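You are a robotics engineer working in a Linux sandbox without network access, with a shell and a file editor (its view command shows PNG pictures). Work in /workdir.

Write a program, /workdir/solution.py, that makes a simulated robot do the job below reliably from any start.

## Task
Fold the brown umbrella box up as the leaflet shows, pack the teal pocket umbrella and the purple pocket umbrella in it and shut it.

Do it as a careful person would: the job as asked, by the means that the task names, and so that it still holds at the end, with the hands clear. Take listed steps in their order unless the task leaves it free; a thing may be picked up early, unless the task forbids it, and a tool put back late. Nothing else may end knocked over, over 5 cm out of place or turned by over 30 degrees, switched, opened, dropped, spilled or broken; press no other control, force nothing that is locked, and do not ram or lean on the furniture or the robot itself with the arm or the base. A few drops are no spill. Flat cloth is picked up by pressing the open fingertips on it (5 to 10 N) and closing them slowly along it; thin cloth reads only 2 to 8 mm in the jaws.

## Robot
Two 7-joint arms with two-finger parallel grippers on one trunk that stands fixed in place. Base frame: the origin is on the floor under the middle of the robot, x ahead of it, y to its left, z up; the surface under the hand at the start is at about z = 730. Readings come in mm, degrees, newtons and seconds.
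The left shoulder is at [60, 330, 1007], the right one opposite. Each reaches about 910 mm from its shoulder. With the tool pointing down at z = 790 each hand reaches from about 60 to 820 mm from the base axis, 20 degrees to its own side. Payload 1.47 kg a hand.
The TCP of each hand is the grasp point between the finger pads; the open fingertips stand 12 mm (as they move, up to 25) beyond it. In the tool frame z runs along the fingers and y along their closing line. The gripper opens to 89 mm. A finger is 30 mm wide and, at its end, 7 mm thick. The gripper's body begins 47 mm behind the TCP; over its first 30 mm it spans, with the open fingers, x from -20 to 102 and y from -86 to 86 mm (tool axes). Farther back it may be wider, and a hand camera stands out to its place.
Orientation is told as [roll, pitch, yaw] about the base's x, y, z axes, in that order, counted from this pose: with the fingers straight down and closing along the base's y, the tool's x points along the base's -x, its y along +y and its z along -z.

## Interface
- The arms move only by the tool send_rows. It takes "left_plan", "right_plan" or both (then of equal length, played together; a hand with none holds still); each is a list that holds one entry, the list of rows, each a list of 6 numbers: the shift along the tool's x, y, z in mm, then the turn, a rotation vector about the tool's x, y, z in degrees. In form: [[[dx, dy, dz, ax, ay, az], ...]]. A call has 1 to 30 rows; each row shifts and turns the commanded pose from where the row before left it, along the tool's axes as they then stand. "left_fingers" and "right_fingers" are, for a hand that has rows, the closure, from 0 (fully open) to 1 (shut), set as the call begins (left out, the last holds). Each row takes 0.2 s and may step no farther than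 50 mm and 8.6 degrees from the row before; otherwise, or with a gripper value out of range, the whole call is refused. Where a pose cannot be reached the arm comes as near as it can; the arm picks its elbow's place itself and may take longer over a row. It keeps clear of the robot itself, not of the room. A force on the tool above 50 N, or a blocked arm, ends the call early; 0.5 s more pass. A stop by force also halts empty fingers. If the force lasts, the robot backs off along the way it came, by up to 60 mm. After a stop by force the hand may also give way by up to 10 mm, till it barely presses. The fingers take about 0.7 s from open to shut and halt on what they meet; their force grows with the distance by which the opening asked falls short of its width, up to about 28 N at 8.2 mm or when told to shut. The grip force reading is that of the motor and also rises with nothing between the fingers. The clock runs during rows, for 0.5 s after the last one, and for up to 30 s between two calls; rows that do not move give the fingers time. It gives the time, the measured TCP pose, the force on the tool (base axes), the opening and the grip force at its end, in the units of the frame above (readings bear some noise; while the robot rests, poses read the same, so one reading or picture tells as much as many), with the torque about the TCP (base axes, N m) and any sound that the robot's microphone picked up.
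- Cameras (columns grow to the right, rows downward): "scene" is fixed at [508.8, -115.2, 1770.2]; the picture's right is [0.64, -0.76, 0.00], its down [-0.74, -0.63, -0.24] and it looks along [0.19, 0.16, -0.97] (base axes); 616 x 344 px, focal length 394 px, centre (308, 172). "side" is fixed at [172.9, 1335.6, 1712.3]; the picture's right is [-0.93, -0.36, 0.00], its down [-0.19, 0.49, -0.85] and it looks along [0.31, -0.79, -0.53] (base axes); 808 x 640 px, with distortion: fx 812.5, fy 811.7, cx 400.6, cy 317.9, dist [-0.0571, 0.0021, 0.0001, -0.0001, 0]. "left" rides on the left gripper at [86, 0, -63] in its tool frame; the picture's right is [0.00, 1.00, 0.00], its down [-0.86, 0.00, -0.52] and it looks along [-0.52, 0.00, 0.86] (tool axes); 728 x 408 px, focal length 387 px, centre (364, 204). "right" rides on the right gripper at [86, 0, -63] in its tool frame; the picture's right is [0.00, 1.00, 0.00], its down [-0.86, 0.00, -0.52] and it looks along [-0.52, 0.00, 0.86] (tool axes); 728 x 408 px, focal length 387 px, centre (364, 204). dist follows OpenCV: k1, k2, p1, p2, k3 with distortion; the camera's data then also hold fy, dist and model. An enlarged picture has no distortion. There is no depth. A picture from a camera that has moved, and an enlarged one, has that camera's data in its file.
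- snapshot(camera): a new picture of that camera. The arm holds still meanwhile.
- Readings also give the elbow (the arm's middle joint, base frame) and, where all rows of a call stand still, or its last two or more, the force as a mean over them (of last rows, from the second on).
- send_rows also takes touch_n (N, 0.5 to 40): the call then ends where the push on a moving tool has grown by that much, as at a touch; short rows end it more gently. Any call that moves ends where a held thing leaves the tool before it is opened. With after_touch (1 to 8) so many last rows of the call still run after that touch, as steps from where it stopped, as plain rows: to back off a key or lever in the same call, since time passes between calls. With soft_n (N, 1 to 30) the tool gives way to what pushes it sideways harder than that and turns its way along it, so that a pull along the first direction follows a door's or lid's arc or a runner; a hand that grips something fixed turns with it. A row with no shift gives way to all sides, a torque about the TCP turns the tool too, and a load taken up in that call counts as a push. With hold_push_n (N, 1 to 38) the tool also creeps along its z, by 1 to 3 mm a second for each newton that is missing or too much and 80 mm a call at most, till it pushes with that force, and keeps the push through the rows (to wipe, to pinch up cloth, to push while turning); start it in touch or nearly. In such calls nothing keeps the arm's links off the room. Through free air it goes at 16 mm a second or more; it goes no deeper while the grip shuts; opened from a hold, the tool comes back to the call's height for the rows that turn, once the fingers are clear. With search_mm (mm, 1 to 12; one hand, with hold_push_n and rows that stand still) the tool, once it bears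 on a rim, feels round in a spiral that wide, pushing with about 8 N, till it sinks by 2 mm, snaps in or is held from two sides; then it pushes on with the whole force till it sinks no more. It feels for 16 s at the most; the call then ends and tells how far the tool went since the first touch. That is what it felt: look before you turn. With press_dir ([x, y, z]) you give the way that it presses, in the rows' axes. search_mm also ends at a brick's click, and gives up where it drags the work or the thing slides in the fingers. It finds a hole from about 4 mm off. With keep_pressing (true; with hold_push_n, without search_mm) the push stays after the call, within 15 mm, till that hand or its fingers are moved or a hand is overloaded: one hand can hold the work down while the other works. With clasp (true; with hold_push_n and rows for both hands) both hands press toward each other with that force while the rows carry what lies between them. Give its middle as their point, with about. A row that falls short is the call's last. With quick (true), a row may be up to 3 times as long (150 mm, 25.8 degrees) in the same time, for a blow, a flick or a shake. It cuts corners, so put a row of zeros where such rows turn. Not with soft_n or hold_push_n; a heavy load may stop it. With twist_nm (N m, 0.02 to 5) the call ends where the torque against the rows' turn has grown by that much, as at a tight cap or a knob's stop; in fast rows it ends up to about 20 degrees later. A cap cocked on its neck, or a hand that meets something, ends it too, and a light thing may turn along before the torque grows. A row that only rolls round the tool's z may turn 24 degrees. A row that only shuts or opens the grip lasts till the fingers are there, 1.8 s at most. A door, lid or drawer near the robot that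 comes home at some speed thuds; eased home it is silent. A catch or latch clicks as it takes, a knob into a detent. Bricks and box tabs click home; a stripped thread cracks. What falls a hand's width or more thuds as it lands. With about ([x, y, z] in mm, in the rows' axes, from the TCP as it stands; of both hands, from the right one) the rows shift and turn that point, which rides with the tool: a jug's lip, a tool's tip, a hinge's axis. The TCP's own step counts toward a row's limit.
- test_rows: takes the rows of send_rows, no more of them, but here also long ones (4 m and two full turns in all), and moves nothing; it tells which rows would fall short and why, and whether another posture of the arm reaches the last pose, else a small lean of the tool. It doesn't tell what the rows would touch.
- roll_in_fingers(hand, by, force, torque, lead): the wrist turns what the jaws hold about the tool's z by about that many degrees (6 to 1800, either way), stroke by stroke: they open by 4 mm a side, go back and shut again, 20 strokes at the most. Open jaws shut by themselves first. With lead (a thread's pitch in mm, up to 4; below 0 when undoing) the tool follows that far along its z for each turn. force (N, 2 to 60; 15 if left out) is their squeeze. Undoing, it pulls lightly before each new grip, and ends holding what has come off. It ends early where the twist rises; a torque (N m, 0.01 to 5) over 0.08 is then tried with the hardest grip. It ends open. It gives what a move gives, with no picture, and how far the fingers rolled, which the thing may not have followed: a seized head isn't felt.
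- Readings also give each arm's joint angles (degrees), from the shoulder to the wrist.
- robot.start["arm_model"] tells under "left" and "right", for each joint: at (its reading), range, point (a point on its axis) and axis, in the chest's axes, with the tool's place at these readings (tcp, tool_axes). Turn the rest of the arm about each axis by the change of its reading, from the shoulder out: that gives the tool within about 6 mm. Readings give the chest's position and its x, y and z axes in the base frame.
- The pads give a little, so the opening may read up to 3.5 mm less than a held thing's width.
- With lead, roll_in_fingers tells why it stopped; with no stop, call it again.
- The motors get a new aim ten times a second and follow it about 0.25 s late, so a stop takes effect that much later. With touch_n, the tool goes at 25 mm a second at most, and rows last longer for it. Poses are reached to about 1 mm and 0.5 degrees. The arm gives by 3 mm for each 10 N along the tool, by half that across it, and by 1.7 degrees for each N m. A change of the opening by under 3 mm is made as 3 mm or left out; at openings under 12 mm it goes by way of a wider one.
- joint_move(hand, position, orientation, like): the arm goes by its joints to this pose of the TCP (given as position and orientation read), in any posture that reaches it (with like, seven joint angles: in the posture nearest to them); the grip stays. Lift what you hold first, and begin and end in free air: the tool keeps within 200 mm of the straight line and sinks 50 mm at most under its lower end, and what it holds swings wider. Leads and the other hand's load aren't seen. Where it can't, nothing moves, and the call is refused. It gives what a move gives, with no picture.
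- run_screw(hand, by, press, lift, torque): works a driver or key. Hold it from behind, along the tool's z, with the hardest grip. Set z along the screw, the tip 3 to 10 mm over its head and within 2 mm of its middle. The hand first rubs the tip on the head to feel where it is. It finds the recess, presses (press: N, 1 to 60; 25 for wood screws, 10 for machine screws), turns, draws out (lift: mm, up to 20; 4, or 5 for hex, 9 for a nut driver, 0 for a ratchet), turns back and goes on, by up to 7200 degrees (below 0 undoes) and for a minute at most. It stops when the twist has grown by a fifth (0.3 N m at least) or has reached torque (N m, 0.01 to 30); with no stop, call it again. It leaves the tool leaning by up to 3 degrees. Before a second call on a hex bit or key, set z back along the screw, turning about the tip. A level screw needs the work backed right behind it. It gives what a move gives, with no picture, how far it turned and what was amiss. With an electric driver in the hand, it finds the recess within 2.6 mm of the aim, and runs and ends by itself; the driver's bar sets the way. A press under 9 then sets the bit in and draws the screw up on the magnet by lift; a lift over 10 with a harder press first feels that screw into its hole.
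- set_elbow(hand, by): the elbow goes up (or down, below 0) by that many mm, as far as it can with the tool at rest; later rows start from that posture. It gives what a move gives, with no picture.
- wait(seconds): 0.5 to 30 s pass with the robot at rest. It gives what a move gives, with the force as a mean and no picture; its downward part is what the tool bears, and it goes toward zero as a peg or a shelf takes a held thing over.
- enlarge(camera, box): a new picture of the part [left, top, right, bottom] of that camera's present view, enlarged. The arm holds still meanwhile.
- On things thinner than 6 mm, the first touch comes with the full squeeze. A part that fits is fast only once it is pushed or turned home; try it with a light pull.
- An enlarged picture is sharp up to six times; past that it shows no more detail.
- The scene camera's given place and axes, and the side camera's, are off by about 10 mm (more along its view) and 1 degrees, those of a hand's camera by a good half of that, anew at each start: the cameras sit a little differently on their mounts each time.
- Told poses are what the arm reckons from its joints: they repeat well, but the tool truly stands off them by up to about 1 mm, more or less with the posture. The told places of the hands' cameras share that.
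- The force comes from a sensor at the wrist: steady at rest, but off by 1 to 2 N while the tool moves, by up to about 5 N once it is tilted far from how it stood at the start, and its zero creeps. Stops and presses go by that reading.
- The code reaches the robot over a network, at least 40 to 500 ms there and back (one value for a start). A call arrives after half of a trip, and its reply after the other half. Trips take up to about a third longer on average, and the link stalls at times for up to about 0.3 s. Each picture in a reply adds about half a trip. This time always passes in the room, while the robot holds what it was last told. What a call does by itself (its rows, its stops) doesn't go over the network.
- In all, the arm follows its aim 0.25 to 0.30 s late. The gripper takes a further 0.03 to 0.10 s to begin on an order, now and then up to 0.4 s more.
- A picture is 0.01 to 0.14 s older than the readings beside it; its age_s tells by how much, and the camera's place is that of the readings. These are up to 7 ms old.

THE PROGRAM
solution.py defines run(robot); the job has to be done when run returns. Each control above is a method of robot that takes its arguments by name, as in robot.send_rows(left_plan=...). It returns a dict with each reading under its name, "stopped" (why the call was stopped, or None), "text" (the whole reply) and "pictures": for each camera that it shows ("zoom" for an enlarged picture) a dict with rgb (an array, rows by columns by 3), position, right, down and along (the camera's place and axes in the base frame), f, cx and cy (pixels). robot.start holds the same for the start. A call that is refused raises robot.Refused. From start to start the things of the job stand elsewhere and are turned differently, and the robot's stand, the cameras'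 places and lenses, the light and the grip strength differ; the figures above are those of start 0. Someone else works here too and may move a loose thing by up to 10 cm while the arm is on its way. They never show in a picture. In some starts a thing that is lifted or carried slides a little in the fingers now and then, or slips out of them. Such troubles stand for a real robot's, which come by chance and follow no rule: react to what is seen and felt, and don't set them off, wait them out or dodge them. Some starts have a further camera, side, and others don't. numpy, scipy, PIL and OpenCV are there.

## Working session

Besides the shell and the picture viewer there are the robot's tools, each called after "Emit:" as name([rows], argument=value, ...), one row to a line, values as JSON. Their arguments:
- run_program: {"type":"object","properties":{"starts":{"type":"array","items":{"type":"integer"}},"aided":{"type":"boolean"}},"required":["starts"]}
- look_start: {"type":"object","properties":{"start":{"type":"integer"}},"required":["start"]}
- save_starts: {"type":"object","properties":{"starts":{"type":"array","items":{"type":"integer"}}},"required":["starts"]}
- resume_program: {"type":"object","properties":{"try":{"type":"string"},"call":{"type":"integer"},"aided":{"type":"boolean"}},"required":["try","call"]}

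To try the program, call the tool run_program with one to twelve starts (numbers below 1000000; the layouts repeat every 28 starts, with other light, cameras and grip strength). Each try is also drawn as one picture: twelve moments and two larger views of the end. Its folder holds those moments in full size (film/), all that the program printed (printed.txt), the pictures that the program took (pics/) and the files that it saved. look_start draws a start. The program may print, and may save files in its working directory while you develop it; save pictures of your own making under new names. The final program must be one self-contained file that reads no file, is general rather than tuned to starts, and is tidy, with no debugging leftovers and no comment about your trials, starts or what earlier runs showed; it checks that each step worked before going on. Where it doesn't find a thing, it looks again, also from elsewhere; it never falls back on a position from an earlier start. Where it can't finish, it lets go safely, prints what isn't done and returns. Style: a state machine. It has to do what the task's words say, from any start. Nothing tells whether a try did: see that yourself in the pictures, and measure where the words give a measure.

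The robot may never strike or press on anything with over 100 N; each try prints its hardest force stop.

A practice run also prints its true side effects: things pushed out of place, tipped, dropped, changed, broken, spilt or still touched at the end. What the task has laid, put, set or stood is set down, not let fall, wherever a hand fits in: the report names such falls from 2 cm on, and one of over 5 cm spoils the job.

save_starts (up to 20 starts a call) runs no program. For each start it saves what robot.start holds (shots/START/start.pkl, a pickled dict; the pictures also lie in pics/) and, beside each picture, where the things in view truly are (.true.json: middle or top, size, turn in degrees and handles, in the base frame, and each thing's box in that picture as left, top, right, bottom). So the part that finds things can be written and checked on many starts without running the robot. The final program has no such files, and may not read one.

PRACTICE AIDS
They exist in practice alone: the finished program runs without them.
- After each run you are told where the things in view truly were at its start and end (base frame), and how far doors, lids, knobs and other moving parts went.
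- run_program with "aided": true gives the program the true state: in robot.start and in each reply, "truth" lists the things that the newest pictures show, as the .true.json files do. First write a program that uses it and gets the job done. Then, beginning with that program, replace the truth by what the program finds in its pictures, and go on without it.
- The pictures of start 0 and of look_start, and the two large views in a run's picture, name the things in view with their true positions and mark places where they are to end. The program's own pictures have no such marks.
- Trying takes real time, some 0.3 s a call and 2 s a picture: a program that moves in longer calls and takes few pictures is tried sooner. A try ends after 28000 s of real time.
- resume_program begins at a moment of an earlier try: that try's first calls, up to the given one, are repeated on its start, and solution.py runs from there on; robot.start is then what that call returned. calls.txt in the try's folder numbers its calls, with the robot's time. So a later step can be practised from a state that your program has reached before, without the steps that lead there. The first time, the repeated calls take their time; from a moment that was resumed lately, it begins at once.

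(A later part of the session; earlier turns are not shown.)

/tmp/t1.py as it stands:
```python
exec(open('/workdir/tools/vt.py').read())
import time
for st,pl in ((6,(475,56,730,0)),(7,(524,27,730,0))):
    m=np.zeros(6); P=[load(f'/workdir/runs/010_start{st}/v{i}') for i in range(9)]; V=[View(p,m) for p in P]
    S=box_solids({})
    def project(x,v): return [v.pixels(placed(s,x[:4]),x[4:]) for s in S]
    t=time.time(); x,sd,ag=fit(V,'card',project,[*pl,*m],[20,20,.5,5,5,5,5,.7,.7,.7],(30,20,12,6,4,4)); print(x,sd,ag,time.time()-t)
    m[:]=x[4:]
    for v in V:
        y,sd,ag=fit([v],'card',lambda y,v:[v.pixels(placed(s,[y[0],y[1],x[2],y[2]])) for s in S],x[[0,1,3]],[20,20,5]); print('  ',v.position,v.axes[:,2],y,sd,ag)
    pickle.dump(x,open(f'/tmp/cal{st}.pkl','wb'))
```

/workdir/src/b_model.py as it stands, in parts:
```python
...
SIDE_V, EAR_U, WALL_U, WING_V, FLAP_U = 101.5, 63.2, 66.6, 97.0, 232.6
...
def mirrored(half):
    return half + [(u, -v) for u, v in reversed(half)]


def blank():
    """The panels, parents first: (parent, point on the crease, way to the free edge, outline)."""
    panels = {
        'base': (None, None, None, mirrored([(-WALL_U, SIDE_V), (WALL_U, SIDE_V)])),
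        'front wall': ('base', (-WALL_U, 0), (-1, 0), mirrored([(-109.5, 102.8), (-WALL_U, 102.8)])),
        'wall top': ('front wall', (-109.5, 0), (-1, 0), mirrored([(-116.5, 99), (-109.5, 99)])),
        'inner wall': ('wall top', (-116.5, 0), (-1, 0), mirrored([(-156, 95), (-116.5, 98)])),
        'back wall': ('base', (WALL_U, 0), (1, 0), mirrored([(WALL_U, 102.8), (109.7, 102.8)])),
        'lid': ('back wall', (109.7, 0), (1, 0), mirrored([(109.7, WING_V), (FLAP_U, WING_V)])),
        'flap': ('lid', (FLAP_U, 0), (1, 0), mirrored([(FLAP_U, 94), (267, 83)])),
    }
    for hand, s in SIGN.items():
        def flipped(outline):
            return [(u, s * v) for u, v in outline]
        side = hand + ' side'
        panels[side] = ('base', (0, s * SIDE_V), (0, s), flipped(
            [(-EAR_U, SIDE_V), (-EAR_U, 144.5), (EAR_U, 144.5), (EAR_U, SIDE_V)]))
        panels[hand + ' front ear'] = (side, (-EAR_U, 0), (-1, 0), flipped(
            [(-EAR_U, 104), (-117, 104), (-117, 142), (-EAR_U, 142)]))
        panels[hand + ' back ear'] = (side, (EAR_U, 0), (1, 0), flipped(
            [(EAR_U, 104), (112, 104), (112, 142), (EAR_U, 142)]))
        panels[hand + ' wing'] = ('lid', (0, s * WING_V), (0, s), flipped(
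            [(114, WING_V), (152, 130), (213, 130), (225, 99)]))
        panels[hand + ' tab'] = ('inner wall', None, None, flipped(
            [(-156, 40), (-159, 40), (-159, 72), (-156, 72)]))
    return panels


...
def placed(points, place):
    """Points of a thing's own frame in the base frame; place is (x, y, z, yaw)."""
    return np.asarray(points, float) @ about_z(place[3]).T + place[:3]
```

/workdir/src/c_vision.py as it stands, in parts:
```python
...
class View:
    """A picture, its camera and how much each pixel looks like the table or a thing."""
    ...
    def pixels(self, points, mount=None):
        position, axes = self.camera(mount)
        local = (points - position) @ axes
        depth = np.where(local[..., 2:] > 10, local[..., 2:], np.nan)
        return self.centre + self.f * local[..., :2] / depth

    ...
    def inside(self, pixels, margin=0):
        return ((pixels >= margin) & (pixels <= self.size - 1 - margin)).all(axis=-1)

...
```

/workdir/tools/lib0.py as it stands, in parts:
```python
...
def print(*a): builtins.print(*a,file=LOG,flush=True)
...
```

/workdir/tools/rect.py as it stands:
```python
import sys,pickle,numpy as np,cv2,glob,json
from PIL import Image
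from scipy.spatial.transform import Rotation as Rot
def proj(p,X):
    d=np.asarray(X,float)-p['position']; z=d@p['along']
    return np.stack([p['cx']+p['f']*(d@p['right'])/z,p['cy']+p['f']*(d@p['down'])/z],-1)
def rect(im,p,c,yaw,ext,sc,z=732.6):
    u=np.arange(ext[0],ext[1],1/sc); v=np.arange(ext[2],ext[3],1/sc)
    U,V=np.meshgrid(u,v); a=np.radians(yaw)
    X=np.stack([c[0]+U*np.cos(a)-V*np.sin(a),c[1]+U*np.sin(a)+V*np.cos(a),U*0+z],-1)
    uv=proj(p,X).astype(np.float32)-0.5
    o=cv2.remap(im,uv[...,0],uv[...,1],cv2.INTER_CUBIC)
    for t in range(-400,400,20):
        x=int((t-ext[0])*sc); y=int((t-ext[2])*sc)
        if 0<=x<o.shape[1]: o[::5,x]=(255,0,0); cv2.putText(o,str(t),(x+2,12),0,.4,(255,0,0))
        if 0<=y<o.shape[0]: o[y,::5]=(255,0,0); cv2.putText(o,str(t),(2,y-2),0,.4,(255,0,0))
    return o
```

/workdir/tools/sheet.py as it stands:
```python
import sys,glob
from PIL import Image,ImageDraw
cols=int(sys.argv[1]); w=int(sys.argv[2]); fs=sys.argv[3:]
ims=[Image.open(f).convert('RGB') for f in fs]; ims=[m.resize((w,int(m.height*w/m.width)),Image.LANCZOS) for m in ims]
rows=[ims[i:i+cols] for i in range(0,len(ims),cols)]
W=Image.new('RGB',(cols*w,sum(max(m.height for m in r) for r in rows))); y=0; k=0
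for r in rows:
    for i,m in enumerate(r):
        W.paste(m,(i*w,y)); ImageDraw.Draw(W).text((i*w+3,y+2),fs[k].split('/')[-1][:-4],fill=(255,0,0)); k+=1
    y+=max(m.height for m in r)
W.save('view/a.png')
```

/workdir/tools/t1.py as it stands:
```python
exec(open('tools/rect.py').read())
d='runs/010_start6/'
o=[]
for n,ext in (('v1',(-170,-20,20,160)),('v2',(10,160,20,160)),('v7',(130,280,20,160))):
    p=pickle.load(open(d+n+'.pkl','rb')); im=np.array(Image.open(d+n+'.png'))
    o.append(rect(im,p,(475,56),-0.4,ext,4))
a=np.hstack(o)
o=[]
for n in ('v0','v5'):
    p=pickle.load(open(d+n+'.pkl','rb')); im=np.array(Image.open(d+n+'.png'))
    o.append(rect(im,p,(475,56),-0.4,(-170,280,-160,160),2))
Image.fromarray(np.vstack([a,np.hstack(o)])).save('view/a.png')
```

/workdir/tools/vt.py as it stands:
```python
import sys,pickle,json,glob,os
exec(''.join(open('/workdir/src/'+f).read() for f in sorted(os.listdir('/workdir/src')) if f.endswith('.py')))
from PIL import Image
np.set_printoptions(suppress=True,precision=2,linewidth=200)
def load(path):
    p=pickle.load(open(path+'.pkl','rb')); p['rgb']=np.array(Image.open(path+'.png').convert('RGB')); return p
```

```bash
cd /workdir && cat runs/021_start0/log.txt | cut -c1-170 | head -120; cat runs/024_start6/log.txt | cut -c1-170
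```

```text
hold r t15 at 1.5,-45.2,7.2 cmd -0.0,-45.0,7.6 F -4.3,1.2,11.8 box=1,0,1/29/0
hold r t17 at 1.6,-45.2,7.0 cmd -6.1,-43.2,7.6 F -3.7,0.8,26.7 
table l t21 at -1.0,149.8,1.4 cmd 0.0,150.5,1.3 F -0.3,0.1,-0.1 box=0,0,1/29/0
edge l t23 at 0.6,145.4,0.8 cmd -0.0,137.5,0.8 F -1.3,13.5,6.7 
AB l t25 at 0.4,143.9,4.8 cmd -0.0,136.5,6.9 F 0.4,11.9,3.0 ls=10 box=0,-1,1/29/0
up l t29 at 0.3,100.7,32.6 cmd -0.0,98.8,33.0 F 0.2,4.1,1.5 ls=90
at140 l t31 at 0.3,77.3,23.7 cmd -0.0,73.9,22.8 F -0.9,8.4,4.0 lbe=-7 lfe=-7 ls=138
at142 l t33 at 0.4,76.2,22.9 cmd 0.0,73.2,22.0 F -0.9,8.4,4.6 lbe=-13 lfe=-13 ls=141 box=1,-3,1/29/0
at142 l t35 at 0.5,76.1,22.8 cmd 0.0,73.2,22.0 F -0.8,8.0,4.3 lbe=-14 lfe=-14
at142 l t37 at 0.5,76.1,22.8 cmd 0.0,73.2,22.0 F -0.7,7.9,4.3 
at142 l t39 at 0.4,76.2,23.0 cmd -0.0,73.7,22.6 F -0.2,6.8,3.4 
free l t42 at -0.5,122.8,73.7 cmd 0.0,123.5,75.0 F 0.4,-0.0,-0.1 lbe=0 lfe=0 ls=83
gap 2.8
carried l t55 at 0.6,116.6,18.1 cmd 1.2,117.7,18.0 F 0.7,-0.5,-0.3 ls=90 box=-48,27,2/0/0
to (np.float64(551.0), np.float64(-7.0), 0) now [552.  -8. 730.] 0.0
hold l t65 at 0.9,43.0,8.3 cmd 0.0,45.0,9.1 F -4.2,2.6,12.3 ls=83 box=1,0,1/0/0
hold l t67 at 0.8,43.0,8.3 cmd -5.7,48.6,9.1 F -2.7,0.4,27.1 
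table r t70 at -1.6,-149.9,0.1 cmd 0.0,-150.5,0.1 F -0.5,0.4,-0.3 box=0,0,1/0/0
edge r t72 at -0.6,-146.9,-0.0 cmd 0.0,-137.5,-0.5 F -2.2,-11.7,3.8 
AB r t74 at -0.0,-144.9,4.2 cmd 0.0,-136.5,5.6 F -0.2,-9.8,-0.8 rs=11
up r t78 at 0.2,-101.7,33.4 cmd 0.0,-98.8,33.0 F 0.3,-3.6,1.8 rs=93 box=0,1,1/0/0
at138 r t80 at -0.1,-77.8,24.6 cmd 0.0,-73.9,22.8 F -1.9,-6.2,4.5 rbe=-6 rfe=-6 rs=138
at141 r t82 at 0.3,-76.7,23.1 cmd 0.0,-72.4,21.0 F -2.3,-6.3,5.9 rbe=-13 rfe=-13 rs=141
at142 r t84 at 0.3,-76.4,22.8 cmd 0.0,-72.4,21.0 F -2.1,-5.8,5.5 rbe=-15 rfe=-15 rs=142
at142 r t86 at 0.3,-76.3,22.8 cmd 0.0,-72.4,21.0 F -2.0,-5.7,5.5 rbe=-16 rfe=-16
at142 r t88 at 0.3,-76.3,22.7 cmd 0.0,-72.4,21.0 F -1.9,-5.6,5.3 
free r t90 at -0.4,-123.7,74.1 cmd 0.0,-123.5,75.0 F -0.1,0.4,-0.5 rbe=-4 rfe=-4 rs=83
ear r t95 at -96.7,-80.9,22.4 cmd -96.0,-80.1,22.0 F -0.7,0.4,-0.3 rfe=55 rs=91
ear r t103 at -48.1,-64.8,21.6 cmd -47.3,-64.6,22.0 F -0.4,0.8,0.3 rfe=133 rs=83
free r t105 at -85.0,-68.2,75.2 cmd -84.5,-68.3,75.0 F 0.0,0.6,-0.5 rfe=77 rs=81
ear r t111 at 96.6,-80.7,20.7 cmd 96.0,-80.1,22.0 F 0.8,-0.1,-0.2 rbe=58 rs=92 box=1,1,1/0/0
ear r t119 at 33.9,-74.6,21.4 cmd 33.7,-74.1,22.0 F 0.3,0.9,-0.2 rbe=157 rs=77
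free r t121 at 84.1,-68.9,73.7 cmd 84.5,-68.3,75.0 F 0.0,0.0,-0.6 rbe=92
nudged r t126 at -0.7,-114.9,75.1 cmd 0.0,-115.0,75.0 F -0.4,0.7,-0.1 rs=84
hold r t131 at 48.3,-24.3,8.4 cmd 47.0,-25.0,9.2 F -5.1,-1.3,11.9 
hold r t133 at 48.3,-24.3,8.4 cmd 39.8,-26.8,9.2 F -1.1,-0.3,26.1 
ear l t140 at 96.0,79.5,21.3 cmd 96.0,80.1,22.0 F 1.1,0.7,-0.6 lbe=59 ls=92 box=0,0,1/0/0
ear l t149 at 34.0,74.4,21.5 cmd 33.7,74.1,22.0 F 0.5,0.3,0.2 lbe=157 ls=77 rfe=76
free l t151 at 83.9,68.3,74.7 cmd 84.5,68.3,75.0 F 0.4,0.7,0.0 lbe=92
ear l t156 at -97.3,80.7,21.2 cmd -96.0,80.1,22.0 F -0.4,1.1,0.6 lfe=54 ls=91
ear l t164 at -47.9,64.8,21.5 cmd -47.3,64.6,22.0 F -0.4,-0.1,0.0 lfe=133 ls=83
free l t166 at -85.4,68.7,74.4 cmd -84.5,68.3,75.0 F 0.4,0.3,0.1 lfe=77 ls=81
nudged l t172 at -0.3,115.1,74.2 cmd 0.0,115.0,75.0 F 0.3,0.2,-0.5 ls=83
down l t178 at -175.2,24.8,-16.2 cmd -175.2,25.0,-16.0 F 0.3,0.5,0.1 
edge l t179 at -169.4,25.2,-16.3 cmd -166.7,25.0,-16.0 F -4.3,0.5,2.0 
raise l t183 at -79.5,25.4,73.0 cmd -78.6,25.0,73.4 F -1.5,0.7,-1.4 fw=85 iw=6 lfe=88 ls=79 rfe=88 rs=78 wt=7
k0 l t185 at -60.5,24.7,71.8 cmd -57.0,25.0,73.0 F -4.6,0.5,-0.4 fw=94 iw=10 lfe=112 ls=78 rfe=111 wt=13
k1 l t187 at -45.3,23.7,71.7 cmd -42.0,25.0,72.0 F -5.0,0.0,0.8 fw=99 iw=12 lfe=129 ls=72 rfe=142 rs=77 wt=20 box=1,0,1/0/0
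k2 l t190 at -35.6,23.7,64.8 cmd -35.0,25.0,61.0 F -2.8,0.4,4.6 fw=103 lfe=137 ls=68 rfe=148 rs=72 wt=32
k3 l t194 at -29.1,23.6,56.0 cmd -32.0,25.0,49.0 F -0.5,0.7,8.3 fw=105 iw=11 lfe=143 ls=67 rfe=146 rs=67 wt=48
k4 l t195 at -25.6,23.7,46.3 cmd -28.0,25.0,39.0 F -1.2,-0.2,9.1 fw=108 iw=9 lfe=160 ls=66 rfe=160 rs=66 wt=68
held l t202 at -24.7,23.7,45.4 cmd -28.0,25.0,39.0 F 1.0,-1.0,7.1 fw=109 iw=7 ls=63 rs=63 wt=70
free l t204 at -60.7,24.9,95.5 cmd -60.0,25.0,95.0 F 0.4,0.4,-0.3 fw=64 iw=1 lfe=95 ls=67 rfe=95 rs=67 wt=39
f l t214 at -88.4,10.3,59.0 cmd -89.0,10.0,59.5 F 0.1,-0.5,0.8 fw=51 iw=36 lbe=91 lfe=83 ls=85 rbe=91 rfe=86 rs=89 wt=64 box=1,0,1/1/0
f l t216 at -72.7,9.6,54.0 cmd -73.0,10.0,54.5 F -0.3,0.1,0.6 fw=65 lfe=85 ls=84 rfe=88 wt=67
f l t217 at -58.8,9.7,45.5 cmd -59.0,10.0,45.5 F -0.8,-0.4,1.7 fw=77 iw=39 lfe=95 ls=86 rfe=89 wt=69
f l t218 at -52.3,10.2,37.9 cmd -53.0,10.0,37.5 F -0.2,0.1,1.7 fw=78 iw=41 lfe=88 ls=88 wt=74
f l t220 at -52.1,9.9,28.2 cmd -53.0,10.0,27.5 F 0.1,0.5,3.7 fw=82 iw=50 lfe=89 ls=90 rfe=90 rs=90 wt=76
f l t221 at -54.6,9.8,20.0 cmd -56.0,10.0,19.5 F 1.5,-0.5,3.1 fw=85 iw=58 rfe=89 wt=78
g34.7 1.4 l t223 at -53.0,9.6,15.7 cmd -55.0,10.0,14.8 F 2.8,-1.2,1.4 fw=87 iw=62 ls=89 rs=89 wt=83
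[]
g25.4 0.8 l t224 at -55.3,10.0,11.1 cmd -56.5,10.0,11.2 F 2.3,0.1,2.8 fw=88 lfe=90 ls=90 rfe=90 rs=90 wt=94
[]
g22.6 11.0 l t226 at -55.6,10.1,11.1 cmd -59.0,10.0,10.4 F 5.0,-0.0,0.6 iw=65
[]
g19.5 16.3 l t228 at -57.9,9.5,11.5 cmd -62.5,10.0,10.3 F 6.3,-1.2,0.8 iw=79 ls=89 rs=89 wt=85
[]
g14.0 22.3 l t230 at -60.3,9.6,11.6 cmd -63.0,10.0,9.6 F 3.4,-0.1,4.8 fw=89 iw=100 wt=72
[]
open l t237 at -62.3,9.5,11.5 cmd -63.0,10.0,9.6 F 0.7,-0.1,-0.2 fw=90 iw=102 wt=77
free l t238 at -63.2,10.1,89.4 cmd -63.0,10.0,89.6 F 0.1,0.3,0.2 
```

```bash
cd /workdir && python3 - <<'E'
import re
p='src/b_model.py'; s=open(p).read()
s=s.replace("mirrored([(-156, 95), (-116.5, 98)])","mirrored([(-156, 95.7), (-116.5, 98.7)])")
s=s.replace("mirrored([(WALL_U, 102.8), (109.7, 102.8)])","mirrored([(WALL_U, 102), (109.7, 102)])")
s=s.replace("mirrored([(FLAP_U, 94), (267, 83)])","mirrored([(FLAP_U, 92), (267, 80.5)])")
s=s.replace("[(-EAR_U, SIDE_V), (-EAR_U, 144.5), (EAR_U, 144.5), (EAR_U, SIDE_V)]","[(-63.8, SIDE_V), (-63.8, 144.5), (63.8, 144.5), (63.8, SIDE_V)]")
s=s.replace("[(-EAR_U, 104), (-117, 104), (-117, 142), (-EAR_U, 142)]","[(-EAR_U, 104.5), (-117.7, 104.5), (-117.7, 132.5), (-99, 142), (-EAR_U, 142)]")
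s=s.replace("[(EAR_U, 104), (112, 104), (112, 142), (EAR_U, 142)]","[(EAR_U, 104.5), (113, 104.5), (113, 132.5), (94, 142), (EAR_U, 142)]")
s=s.replace("[(114, WING_V), (152, 130), (213, 130), (225, 99)]","[(116, WING_V), (117, 104), (122, 111), (130, 118), (140, 124.5), (154, 131.3), (212.5, 131.3),\n             (225.5, WING_V)]")
s=s.replace("[(-156, 40), (-159, 40), (-159, 72), (-156, 72)]","[(-156, 39), (-159, 41), (-159, 71.5), (-156, 73.5)]")
open(p,'w').write(s)
E
python3 /tmp/t1.py; ls runs/027_start6 runs/025_start6 runs/021_start6; python3 tools/sheet.py 2 728 runs/027_start6/teal3.png runs/027_start6/purp3.png runs/021_start6/h0.png shots/3/pics/000_left.png
```

```text
[474.44  55.91 730.49  -0.29   1.71  -0.65 -11.71   0.23   0.4   -0.04] [0.11 0.1  0.43 0.05 0.32 0.32 0.46 0.06 0.05 0.06] [0.98 0.96 0.89 1.   0.94 0.89 1.   0.97 1.  ] 1.6179025173187256
   [ 365.1   55.3 1030.4] [ 0.2  -0.   -0.98] [473.86  55.84  -0.28] [0.23 0.33 0.14] [0.97]
   [354.  115.8 920.7] [ 0.1   0.   -0.99] [474.33  56.27  -0.29] [0.13 0.3  0.11] [0.96]
   [470.3 116.1 920.6] [ 0.27 -0.   -0.96] [475.83  55.99  -0.13] [0.31 0.18 0.09] [1.]
   [ 524.7   22.6 1030.8] [-0.    0.11 -0.99] [474.41  56.04  -0.35] [0.22 0.24 0.09] [0.99]
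   [633.5  93.9 920.8] [ 0.16  0.11 -0.98] [475.04  55.72  -0.08] [0.2  0.4  0.13] [0.96]
   [599.  -23.4 991.1] [ 0.24  0.28 -0.93] [475.54  55.6   -0.06] [0.26 0.53 0.16] [1.]
   [ 442.5   55.6 1031.1] [-0.06 -0.   -1.  ] [473.22  55.59  -0.29] [0.28 0.24 0.15] [1.]
   [656.4  95.4 951. ] [-0.  0. -1.] [474.47  55.96  -0.35] [0.17 0.41 0.12] [0.98]
   [ 524.6  184.6 1060.9] [ 0.   -0.37 -0.93] [474.29  55.68  -0.26] [0.34 0.24 0.1 ] [1.]
[523.37  27.68 730.61  -0.3   -0.51   7.51   1.36   0.57   0.29  -0.22] [0.1  0.1  0.42 0.05 0.29 0.3  0.46 0.06 0.05 0.06] [0.97 0.94 0.89 1.   0.93 0.99 1.   0.93 1.  ] 1.6494777202606201
   [ 413.9   27.3 1031.1] [ 0.2  -0.   -0.98] [522.83  27.81  -0.31] [0.22 0.32 0.14] [0.96]
   [402.9  86.8 921. ] [ 0.11 -0.   -0.99] [523.25  28.14  -0.29] [0.12 0.28 0.11] [0.95]
   [519.2  86.8 922. ] [ 0.27 -0.   -0.96] [525.04  27.66  -0.15] [0.32 0.18 0.1 ] [1.]
   [ 574.2   -7.  1031.3] [ 0.    0.11 -0.99] [523.42  27.52  -0.28] [0.2  0.24 0.09] [1.]
   [682.8  64.8 921.4] [ 0.16  0.11 -0.98] [523.57  28.7   -0.33] [0.22 0.7  0.2 ] [0.98]
   [648.1 -52.3 991.8] [ 0.24  0.28 -0.93] [523.8   27.42  -0.18] [0.25 0.59 0.17] [0.99]
   [ 491.6   27.4 1031.4] [-0.06 -0.   -1.  ] [522.38  27.45  -0.22] [0.27 0.25 0.14] [1.]
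   [705.8  67.1 951.5] [-0.  0. -1.] [523.37  27.96  -0.39] [0.16 0.42 0.12] [0.92]
   [ 574.1  155.  1061.4] [-0.   -0.36 -0.93] [523.56  27.15  -0.25] [0.27 0.23 0.09] [1.]
runs/021_start6:
calls.txt
data.pkl
film
film.png
h0.pkl
h0.png
l1.pkl
l1.png
l2.pkl
l2.png
l4.pkl
l4.png
log.txt
pics
printed.txt
solution.py
z1.pkl
z1.png
z2.pkl
z2.png
z4.pkl
z4.png

runs/025_start6:
calls.txt
data.pkl
film
film.png
log.txt
pics
printed.txt
s0.pkl
s0.png
s1.pkl
s1.png
solution.py

runs/027_start6:
calls.txt
data.pkl
film
film.png
log.txt
pics
printed.txt
purp3.pkl
purp3.png
s0.pkl
s0.png
s1.pkl
s1.png
solution.py
teal3.pkl
teal3.png
```

View /workdir/view/a.png

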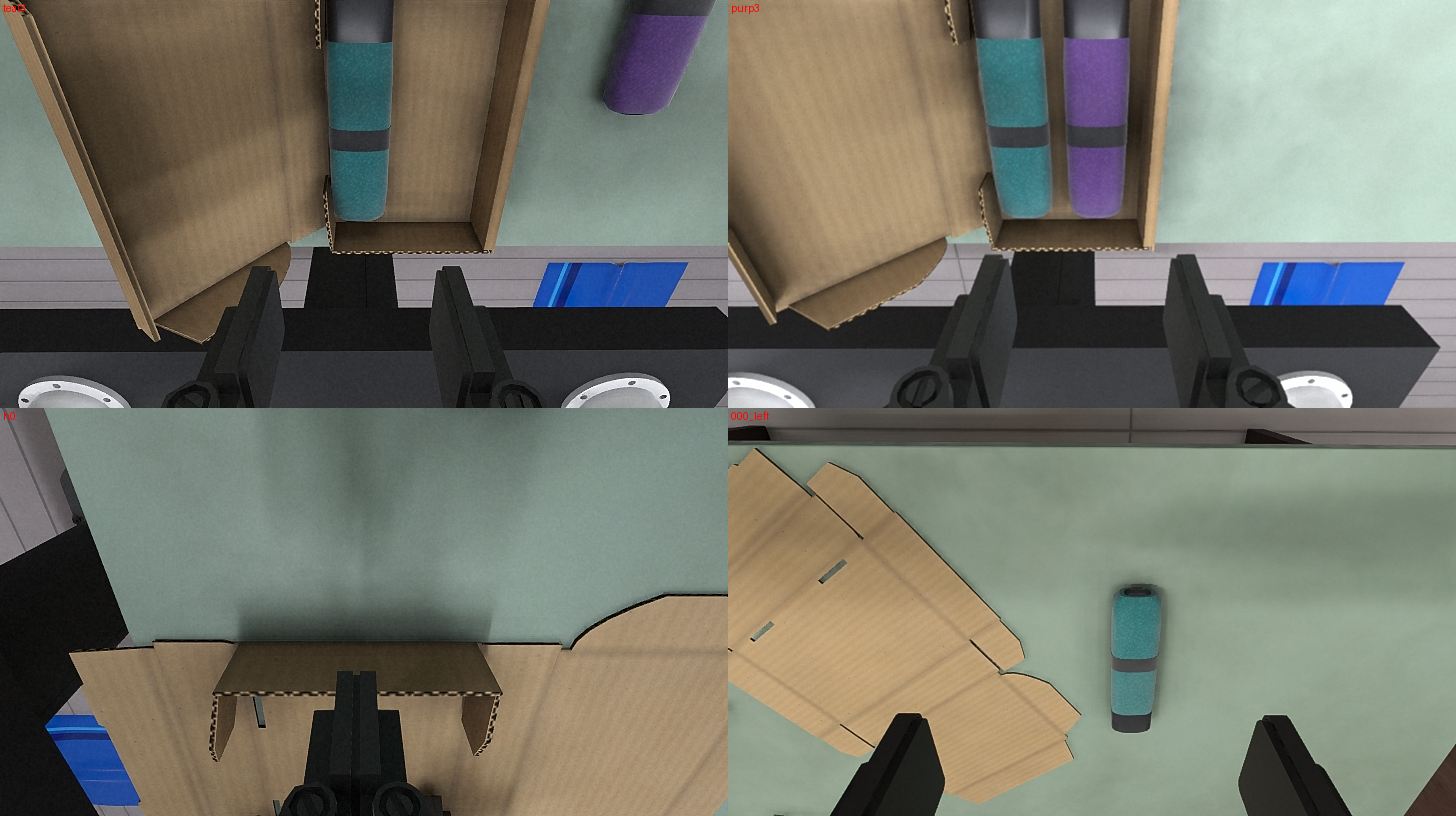

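```bash
cd /workdir && python3 - <<'E'
import pickle,glob,re,collections
S=collections.Counter(); K=collections.Counter(); ex={}
for f in glob.glob('runs/*/data.pkl'):
    for c,r in pickle.load(open(f,'rb')):
        for k in r:
            K[k]+=1; ex[k]=r[k]
for k,v in K.items(): print(v,k,'=>',str(ex[k])[:150])
E
grep -h -o "NOTE.*" runs/*/log.txt | cut -c1-330 | sed 's/[0-9.]\+/#/g' | sort | uniq -c | sort -rn | head; grep -h -i "stopped" runs/*/calls.txt runs/*/log.txt runs/*/printed.txt | sed 's/.*stopped/stopped/' | sed 's/[0-9.]\+/#/g' | cut -c1-260 | sort | uniq -c | sort -rn | head; head -5 runs/027_start6/calls.txt | cut -c1-200; ls runs/027_start6/pics | head -4
```

```text
721 stopped => None
721 time => 183.4
721 left_position => [419.1, 70.2, 848.6]
721 left_orientation => [0.1, -10.3, -76.9]
721 left_ft_force => [0.2, 0.0, -0.5]
142 left_mean force => [0.53, 0.19, -0.43]
721 left_torque => [-0.01, 0.04, 0.0]
721 left_finger_gap => 0.0
721 left_finger_force => 22.8
721 left_joint angles => [28.6, 1.3, 5.3, 139.3, 12.7, 32.4, 126.6]
721 left_elbow => [108.9, 298.0, 1299.0]
721 right_position => [531.4, 47.7, 761.8]
721 right_orientation => [-1.6, -25.4, 103.5]
721 right_ft_force => [-0.9, 0.5, 2.9]
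142 right_mean force => [-1.98, -1.75, 26.63]
386 right_still pressing with => 28
721 right_torque => [0.02, 0.02, -0.02]
721 right_finger_gap => 0.0
721 right_finger_force => 21.6
721 right_joint angles => [27.6, 37.5, 6.6, 104.2, 36.5, 33.8, 79.5]
721 right_elbow => [252.1, -222.9, 1207.8]
481 left joints allow a turn about the tool's z of => [300.0, -40.0]
721 chest position => [0.0, 0.1, 1007.0]
721 chest axes => [[1.0, 0.0, 0.0001], [0.0, 1.0, 0.0], [-0.0001, 0.0, 1.0]]
261 right joints allow a turn about the tool's z of => [110.0, -310.0]
144 left_still pressing with => 28
21 stops so far => 3, the hardest at 58 N
      7 NOTE ['stops so far: #, the hardest at # N', 'stopped in row # (left hand): the force on the tool passed its limit at # N (the readings are from after the stop); the commanded pose is now the measured one']
      6 NOTE ['stops so far: #, the hardest at # N']
      6 NOTE ['stopped in row # (left hand): the held thing left the tool; the commanded pose is now the measured one']
      5 NOTE ['stopped in row # (right hand): the held thing left the tool; the commanded pose is now the measured one']
      5 NOTE ['left hand out of reach, approached as far as the arm can: row # (row #: joint # at its end (# is at the shoulder); short by # mm and # degrees)']
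      3 NOTE ['stopped in row # (left hand): the force on the tool passed its limit at # N (the readings are from after the stop); the commanded pose is now the measured one']
      1 NOTE ['stops so far: #, the hardest at # N', 'stopped in row # (left hand): the held thing left the tool; the commanded pose is now the measured one']
      1 NOTE ['right hand out of reach, approached as far as the arm can: row # (row #: the arm is stretched; short by # mm and # degrees)']
      1 NOTE ['heard: click, click']
     10 stopped', 'text', '# times; it has an f, cx and cy of its own', 'truth', 'pictures'] # times; it has an f, cx and cy of its own
     10 stopped in row # (left hand): the force on the tool passed its limit at # N (the readings are from after the stop); the commanded pose is now the measured one']
      7 stopped in row # (left hand): the held thing left the tool; the commanded pose is now the measured one']
      5 stopped in row # (right hand): the held thing left the tool; the commanded pose is now the measured one']
      3 stopped in row # (left hand): the force on the tool changed by as much as was asked; the commanded pose now lies on the row's line, as far along as the tool got
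      2 stopped in row # (right hand): the force on the tool changed by as much as was asked; the commanded pose now lies on the row's line, as far along as the tool got
      2 stopped in row # (left hand): the force on the tool changed by as much as was asked; the commanded pose now lies on the row's line, as far along as the tool got"]
      1 stopped', 'text', 'time', 'left_position', 'left_orientation', 'left_ft_force', 'left_torque', 'left_finger_gap', 'left_finger_force', 'left_joint angles', 'left_elbow', 'right_position', 'right_orientation', 'right_ft_force', 'right_torque', 'right_finger_gap
      1 stopped in row # (right hand): the force on the tool changed by as much as was asked; the commanded pose now lies on the row's line, as far along as the tool got"]
1 6.7 s send_rows
2 8.5 s send_rows
3 8.6 s snapshot
4 11.3 s send_rows
5 12.7 s send_rows
234_scene.json
234_scene.png
235_left.json
235_left.png
```

```bash
cd /workdir && cat tools/lay.py; python3 - <<'E'
import pickle,numpy as np
for i in range(0,28,2):
    s=pickle.load(open(f'shots/{i}/start.pkl','rb'))
    print(i,s['left_position'],s['right_position'],list(s['pictures']),round(s['pictures']['left']['f']),s['pictures']['left']['rgb'].shape,s['pictures']['scene']['rgb'].shape,np.round(s['pictures']['scene']['position']),round(s['pictures']['scene']['f']),[k for k in s['pictures']['scene'] if k not in ('rgb','position','right','down','along','f','cx','cy')])
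E
```

```text
import json,glob,numpy as np
for s in range(28):
    T={}
    for f in glob.glob(f'shots/{s}/pics/*.true.json'):
        for t in json.load(open(f))['things']: T[t['name']]=t
    b=T['brown umbrella box']; c=np.array(b['centre'][:2]); o=f"{s:2d} c {c} dir {b['yaw']+90:4.0f}"
    e=[]
    for n,sg in(('teal',1),('purple',-1)):
        u=T.get(n+' pocket umbrella')
        if not u: o+=' none'; continue
        d=np.array(u['centre'][:2])-c; a=np.radians(u['yaw']+90)
        h=85*abs(np.sin(a))+23*abs(np.cos(a)); e.append(abs(d[1])-h)
        o+=f" | {n} {d} {np.degrees(a):4.0f} inner {e[-1]:.0f}"
    print(o,'corr %.0f'%sum(e),[k for k in T if 'umbrella' not in k])
0 [424.4, 185.9, 1010.1] [441.5, -141.6, 1021.4] ['scene', 'right', 'left', 'side'] 387 (408, 728, 3) (344, 616, 3) [ 509. -115. 1770.] 394 ['age_s']
2 [446.4, 125.3, 1059.2] [415.4, -204.1, 1054.5] ['scene', 'right', 'left', 'side'] 387 (408, 728, 3) (344, 616, 3) [ 381. -158. 1717.] 434 ['age_s']
4 [562.2, 235.2, 981.9] [421.2, -249.8, 1028.0] ['scene', 'right', 'left', 'side'] 387 (408, 728, 3) (344, 616, 3) [ 498.  -86. 1730.] 359 ['age_s']
6 [419.3, 196.1, 1035.7] [434.6, -157.2, 999.2] ['scene', 'right', 'left', 'side'] 387 (408, 728, 3) (344, 616, 3) [ 427.   75. 1752.] 356 ['age_s']
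8 [398.2, 235.7, 1049.0] [443.3, -132.3, 995.0] ['scene', 'right', 'left', 'side'] 387 (408, 728, 3) (344, 616, 3) [ 454.  259. 1747.] 389 ['age_s']
10 [462.0, 268.6, 998.3] [450.7, -105.1, 982.3] ['scene', 'right', 'left', 'side'] 387 (408, 728, 3) (344, 616, 3) [ 408.  -98. 1706.] 301 ['age_s']
12 [426.1, 179.8, 1042.4] [462.5, -203.7, 1000.2] ['scene', 'right', 'left', 'side'] 387 (408, 728, 3) (344, 616, 3) [ 181. -315. 1998.] 473 ['age_s']
14 [613.3, 253.2, 967.1] [607.3, -229.4, 973.7] ['scene', 'right', 'left', 'side'] 387 (408, 728, 3) (344, 616, 3) [ 314.  -70. 1699.] 317 ['age_s']
16 [433.3, 162.8, 1066.0] [426.4, -179.6, 1021.4] ['scene', 'right', 'left', 'side'] 387 (408, 728, 3) (344, 616, 3) [ 444. -174. 1735.] 418 ['age_s']
18 [446.2, 122.6, 1001.6] [438.4, -282.9, 998.9] ['scene', 'right', 'left', 'side'] 387 (408, 728, 3) (344, 616, 3) [ 381.  101. 1733.] 322 ['age_s']
20 [437.9, 150.0, 1011.1] [479.6, -322.1, 1000.6] ['scene', 'right', 'left', 'side'] 387 (408, 728, 3) (344, 616, 3) [ 420.   11. 1775.] 390 ['age_s']
22 [423.4, 187.1, 1044.6] [409.0, -216.5, 1034.6] ['scene', 'right', 'left', 'side'] 387 (408, 728, 3) (344, 616, 3) [ 456.  114. 1710.] 385 ['age_s']
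24 [456.5, 229.1, 1020.7] [443.2, -132.8, 1045.2] ['scene', 'right', 'left', 'side'] 387 (408, 728, 3) (344, 616, 3) [ 273. -138. 2069.] 473 ['age_s']
26 [487.5, 218.5, 993.3] [416.4, -202.9, 1040.5] ['scene', 'right', 'left', 'side'] 387 (408, 728, 3) (344, 616, 3) [ 196.   10. 1700.] 376 ['age_s']
```

```bash
cd /workdir && python3 - <<'E'
import pickle,glob,numpy as np,json
np.set_printoptions(suppress=True,precision=2,linewidth=200)
for h,s in (('left',1),('right',-1)):
    A=[];b=[];raw=[]
    for f in glob.glob('runs/*/data.pkl'):
        for c,r in pickle.load(open(f,'rb')):
            p=r[h+'_position']; o=r[h+'_orientation']
            if abs(o[0])+abs(o[1])>6 or p[2]>850: continue
            yaw=(s*o[2]+45)%360-45; az=np.degrees(np.arctan2(s*p[1]-330,p[0]-60)); d=np.hypot(s*p[1]-330,p[0]-60)
            j=r[h+'_joint angles'][6]
            A.append([1,az,d-500]); b.append(j-yaw); raw.append((f[5:15],round(yaw),round(az),round(d),j))
    A=np.array(A);b=np.array(b); w=np.linalg.lstsq(A,b,rcond=None)[0]; print(h,len(b),w,np.percentile(b-A@w,[0,5,50,95,100]))
    seen=set()
    for x in raw:
        k=(x[0],x[1]//15,x[2]//15)
        if x[1]>240 and k not in seen and len(seen)<14: seen.add(k); print('  ',x)
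E
```

```text
left 357 [-184.78   -0.53   -0.13] [-299.66   -8.51    9.43   41.11   44.47]
   ('014_start6', 270, -23, 452, 114.1)
   ('027_start6', 270, -17, 385, 107.2)
   ('015_start6', 270, -23, 453, 114.4)
   ('012_start6', 266, -15, 431, 102.2)
   ('012_start6', 272, -16, 430, 109.2)
   ('012_start6', 270, -31, 395, 123.1)
   ('012_start6', 270, -14, 429, 103.4)
   ('016_start6', 265, -16, 409, 102.3)
   ('016_start6', 268, -33, 353, 120.1)
   ('016_start6', 268, -51, 315, 137.1)
   ('026_start6', 270, -17, 385, 107.2)
   ('011_start6', 267, -15, 430, 102.6)
   ('011_start6', 267, -16, 433, 104.4)
   ('011_start6', 273, -17, 433, 110.0)
right 183 [-200.89   -1.43   -0.06] [-26.92 -14.3    2.77   8.87   9.81]
   ('016_start6', 275, -30, 441, 116.7)
   ('016_start6', 272, -35, 470, 120.4)
   ('016_start6', 272, -47, 423, 135.6)
   ('021_start6', 273, -32, 420, 119.0)
   ('021_start6', 270, -49, 403, 138.7)
   ('021_start6', 270, -29, 509, 112.0)
   ('025_start6', 272, -24, 600, 108.3)
   ('025_start6', 269, -27, 618, 109.9)
   ('025_start6', 269, -42, 495, 128.6)
   ('025_start6', 269, -53, 495, 138.1)
   ('016_start7', 274, -24, 475, 101.3)
   ('016_start7', 271, -31, 510, 108.0)
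   ('020_start0', 241, -31, 636, 62.0)
   ('020_start0', 270, -33, 592, 87.8)
```

```bash
cd /workdir && cat > /tmp/t3.py <<'E'
exec(open('/workdir/tools/vt.py').read())
rows=[]
for i in range(28):
    s=pickle.load(open(f'/workdir/shots/{i}/start.pkl','rb'))
    for h,n in (('left','teal'),('right','purple')):
        T={t['name']:t for t in json.load(open(f'/workdir/shots/{i}/pics/000_{h}.true.json'))['things']}
        t=T.get(n+' pocket umbrella')
        if not t: continue
        v=View(s['pictures'][h],np.zeros(6)); k=2
        S,W=np.meshgrid(np.arange(-110,110,1/k),np.arange(-35,35,1/k))
        px=v.pixels(placed(np.stack([S,W,S*0+27],-1),np.array([*t['centre'][:2],730,t['yaw']+90]))).astype(np.float32)
        if v.inside(px).mean()>.9:
            im=cv2.remap(s['pictures'][h]['rgb'],px[...,0],px[...,1],cv2.INTER_CUBIC)
            for a in range(-100,101,10): cv2.line(im,((a+110)*k,0),((a+110)*k,12 if a%50 else 24),(255,0,0))
            cv2.putText(im,f'{i} {t["yaw"]}',(2,135),0,.4,(255,255,0)); rows.append(im)
print(len(rows))
rows=rows[:18]
Image.fromarray(np.vstack([np.hstack(rows[i:i+3]) for i in range(0,len(rows)-2,3)])).save('/workdir/view/a.png')
E
python3 /tmp/t3.py
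```

```text
50
```

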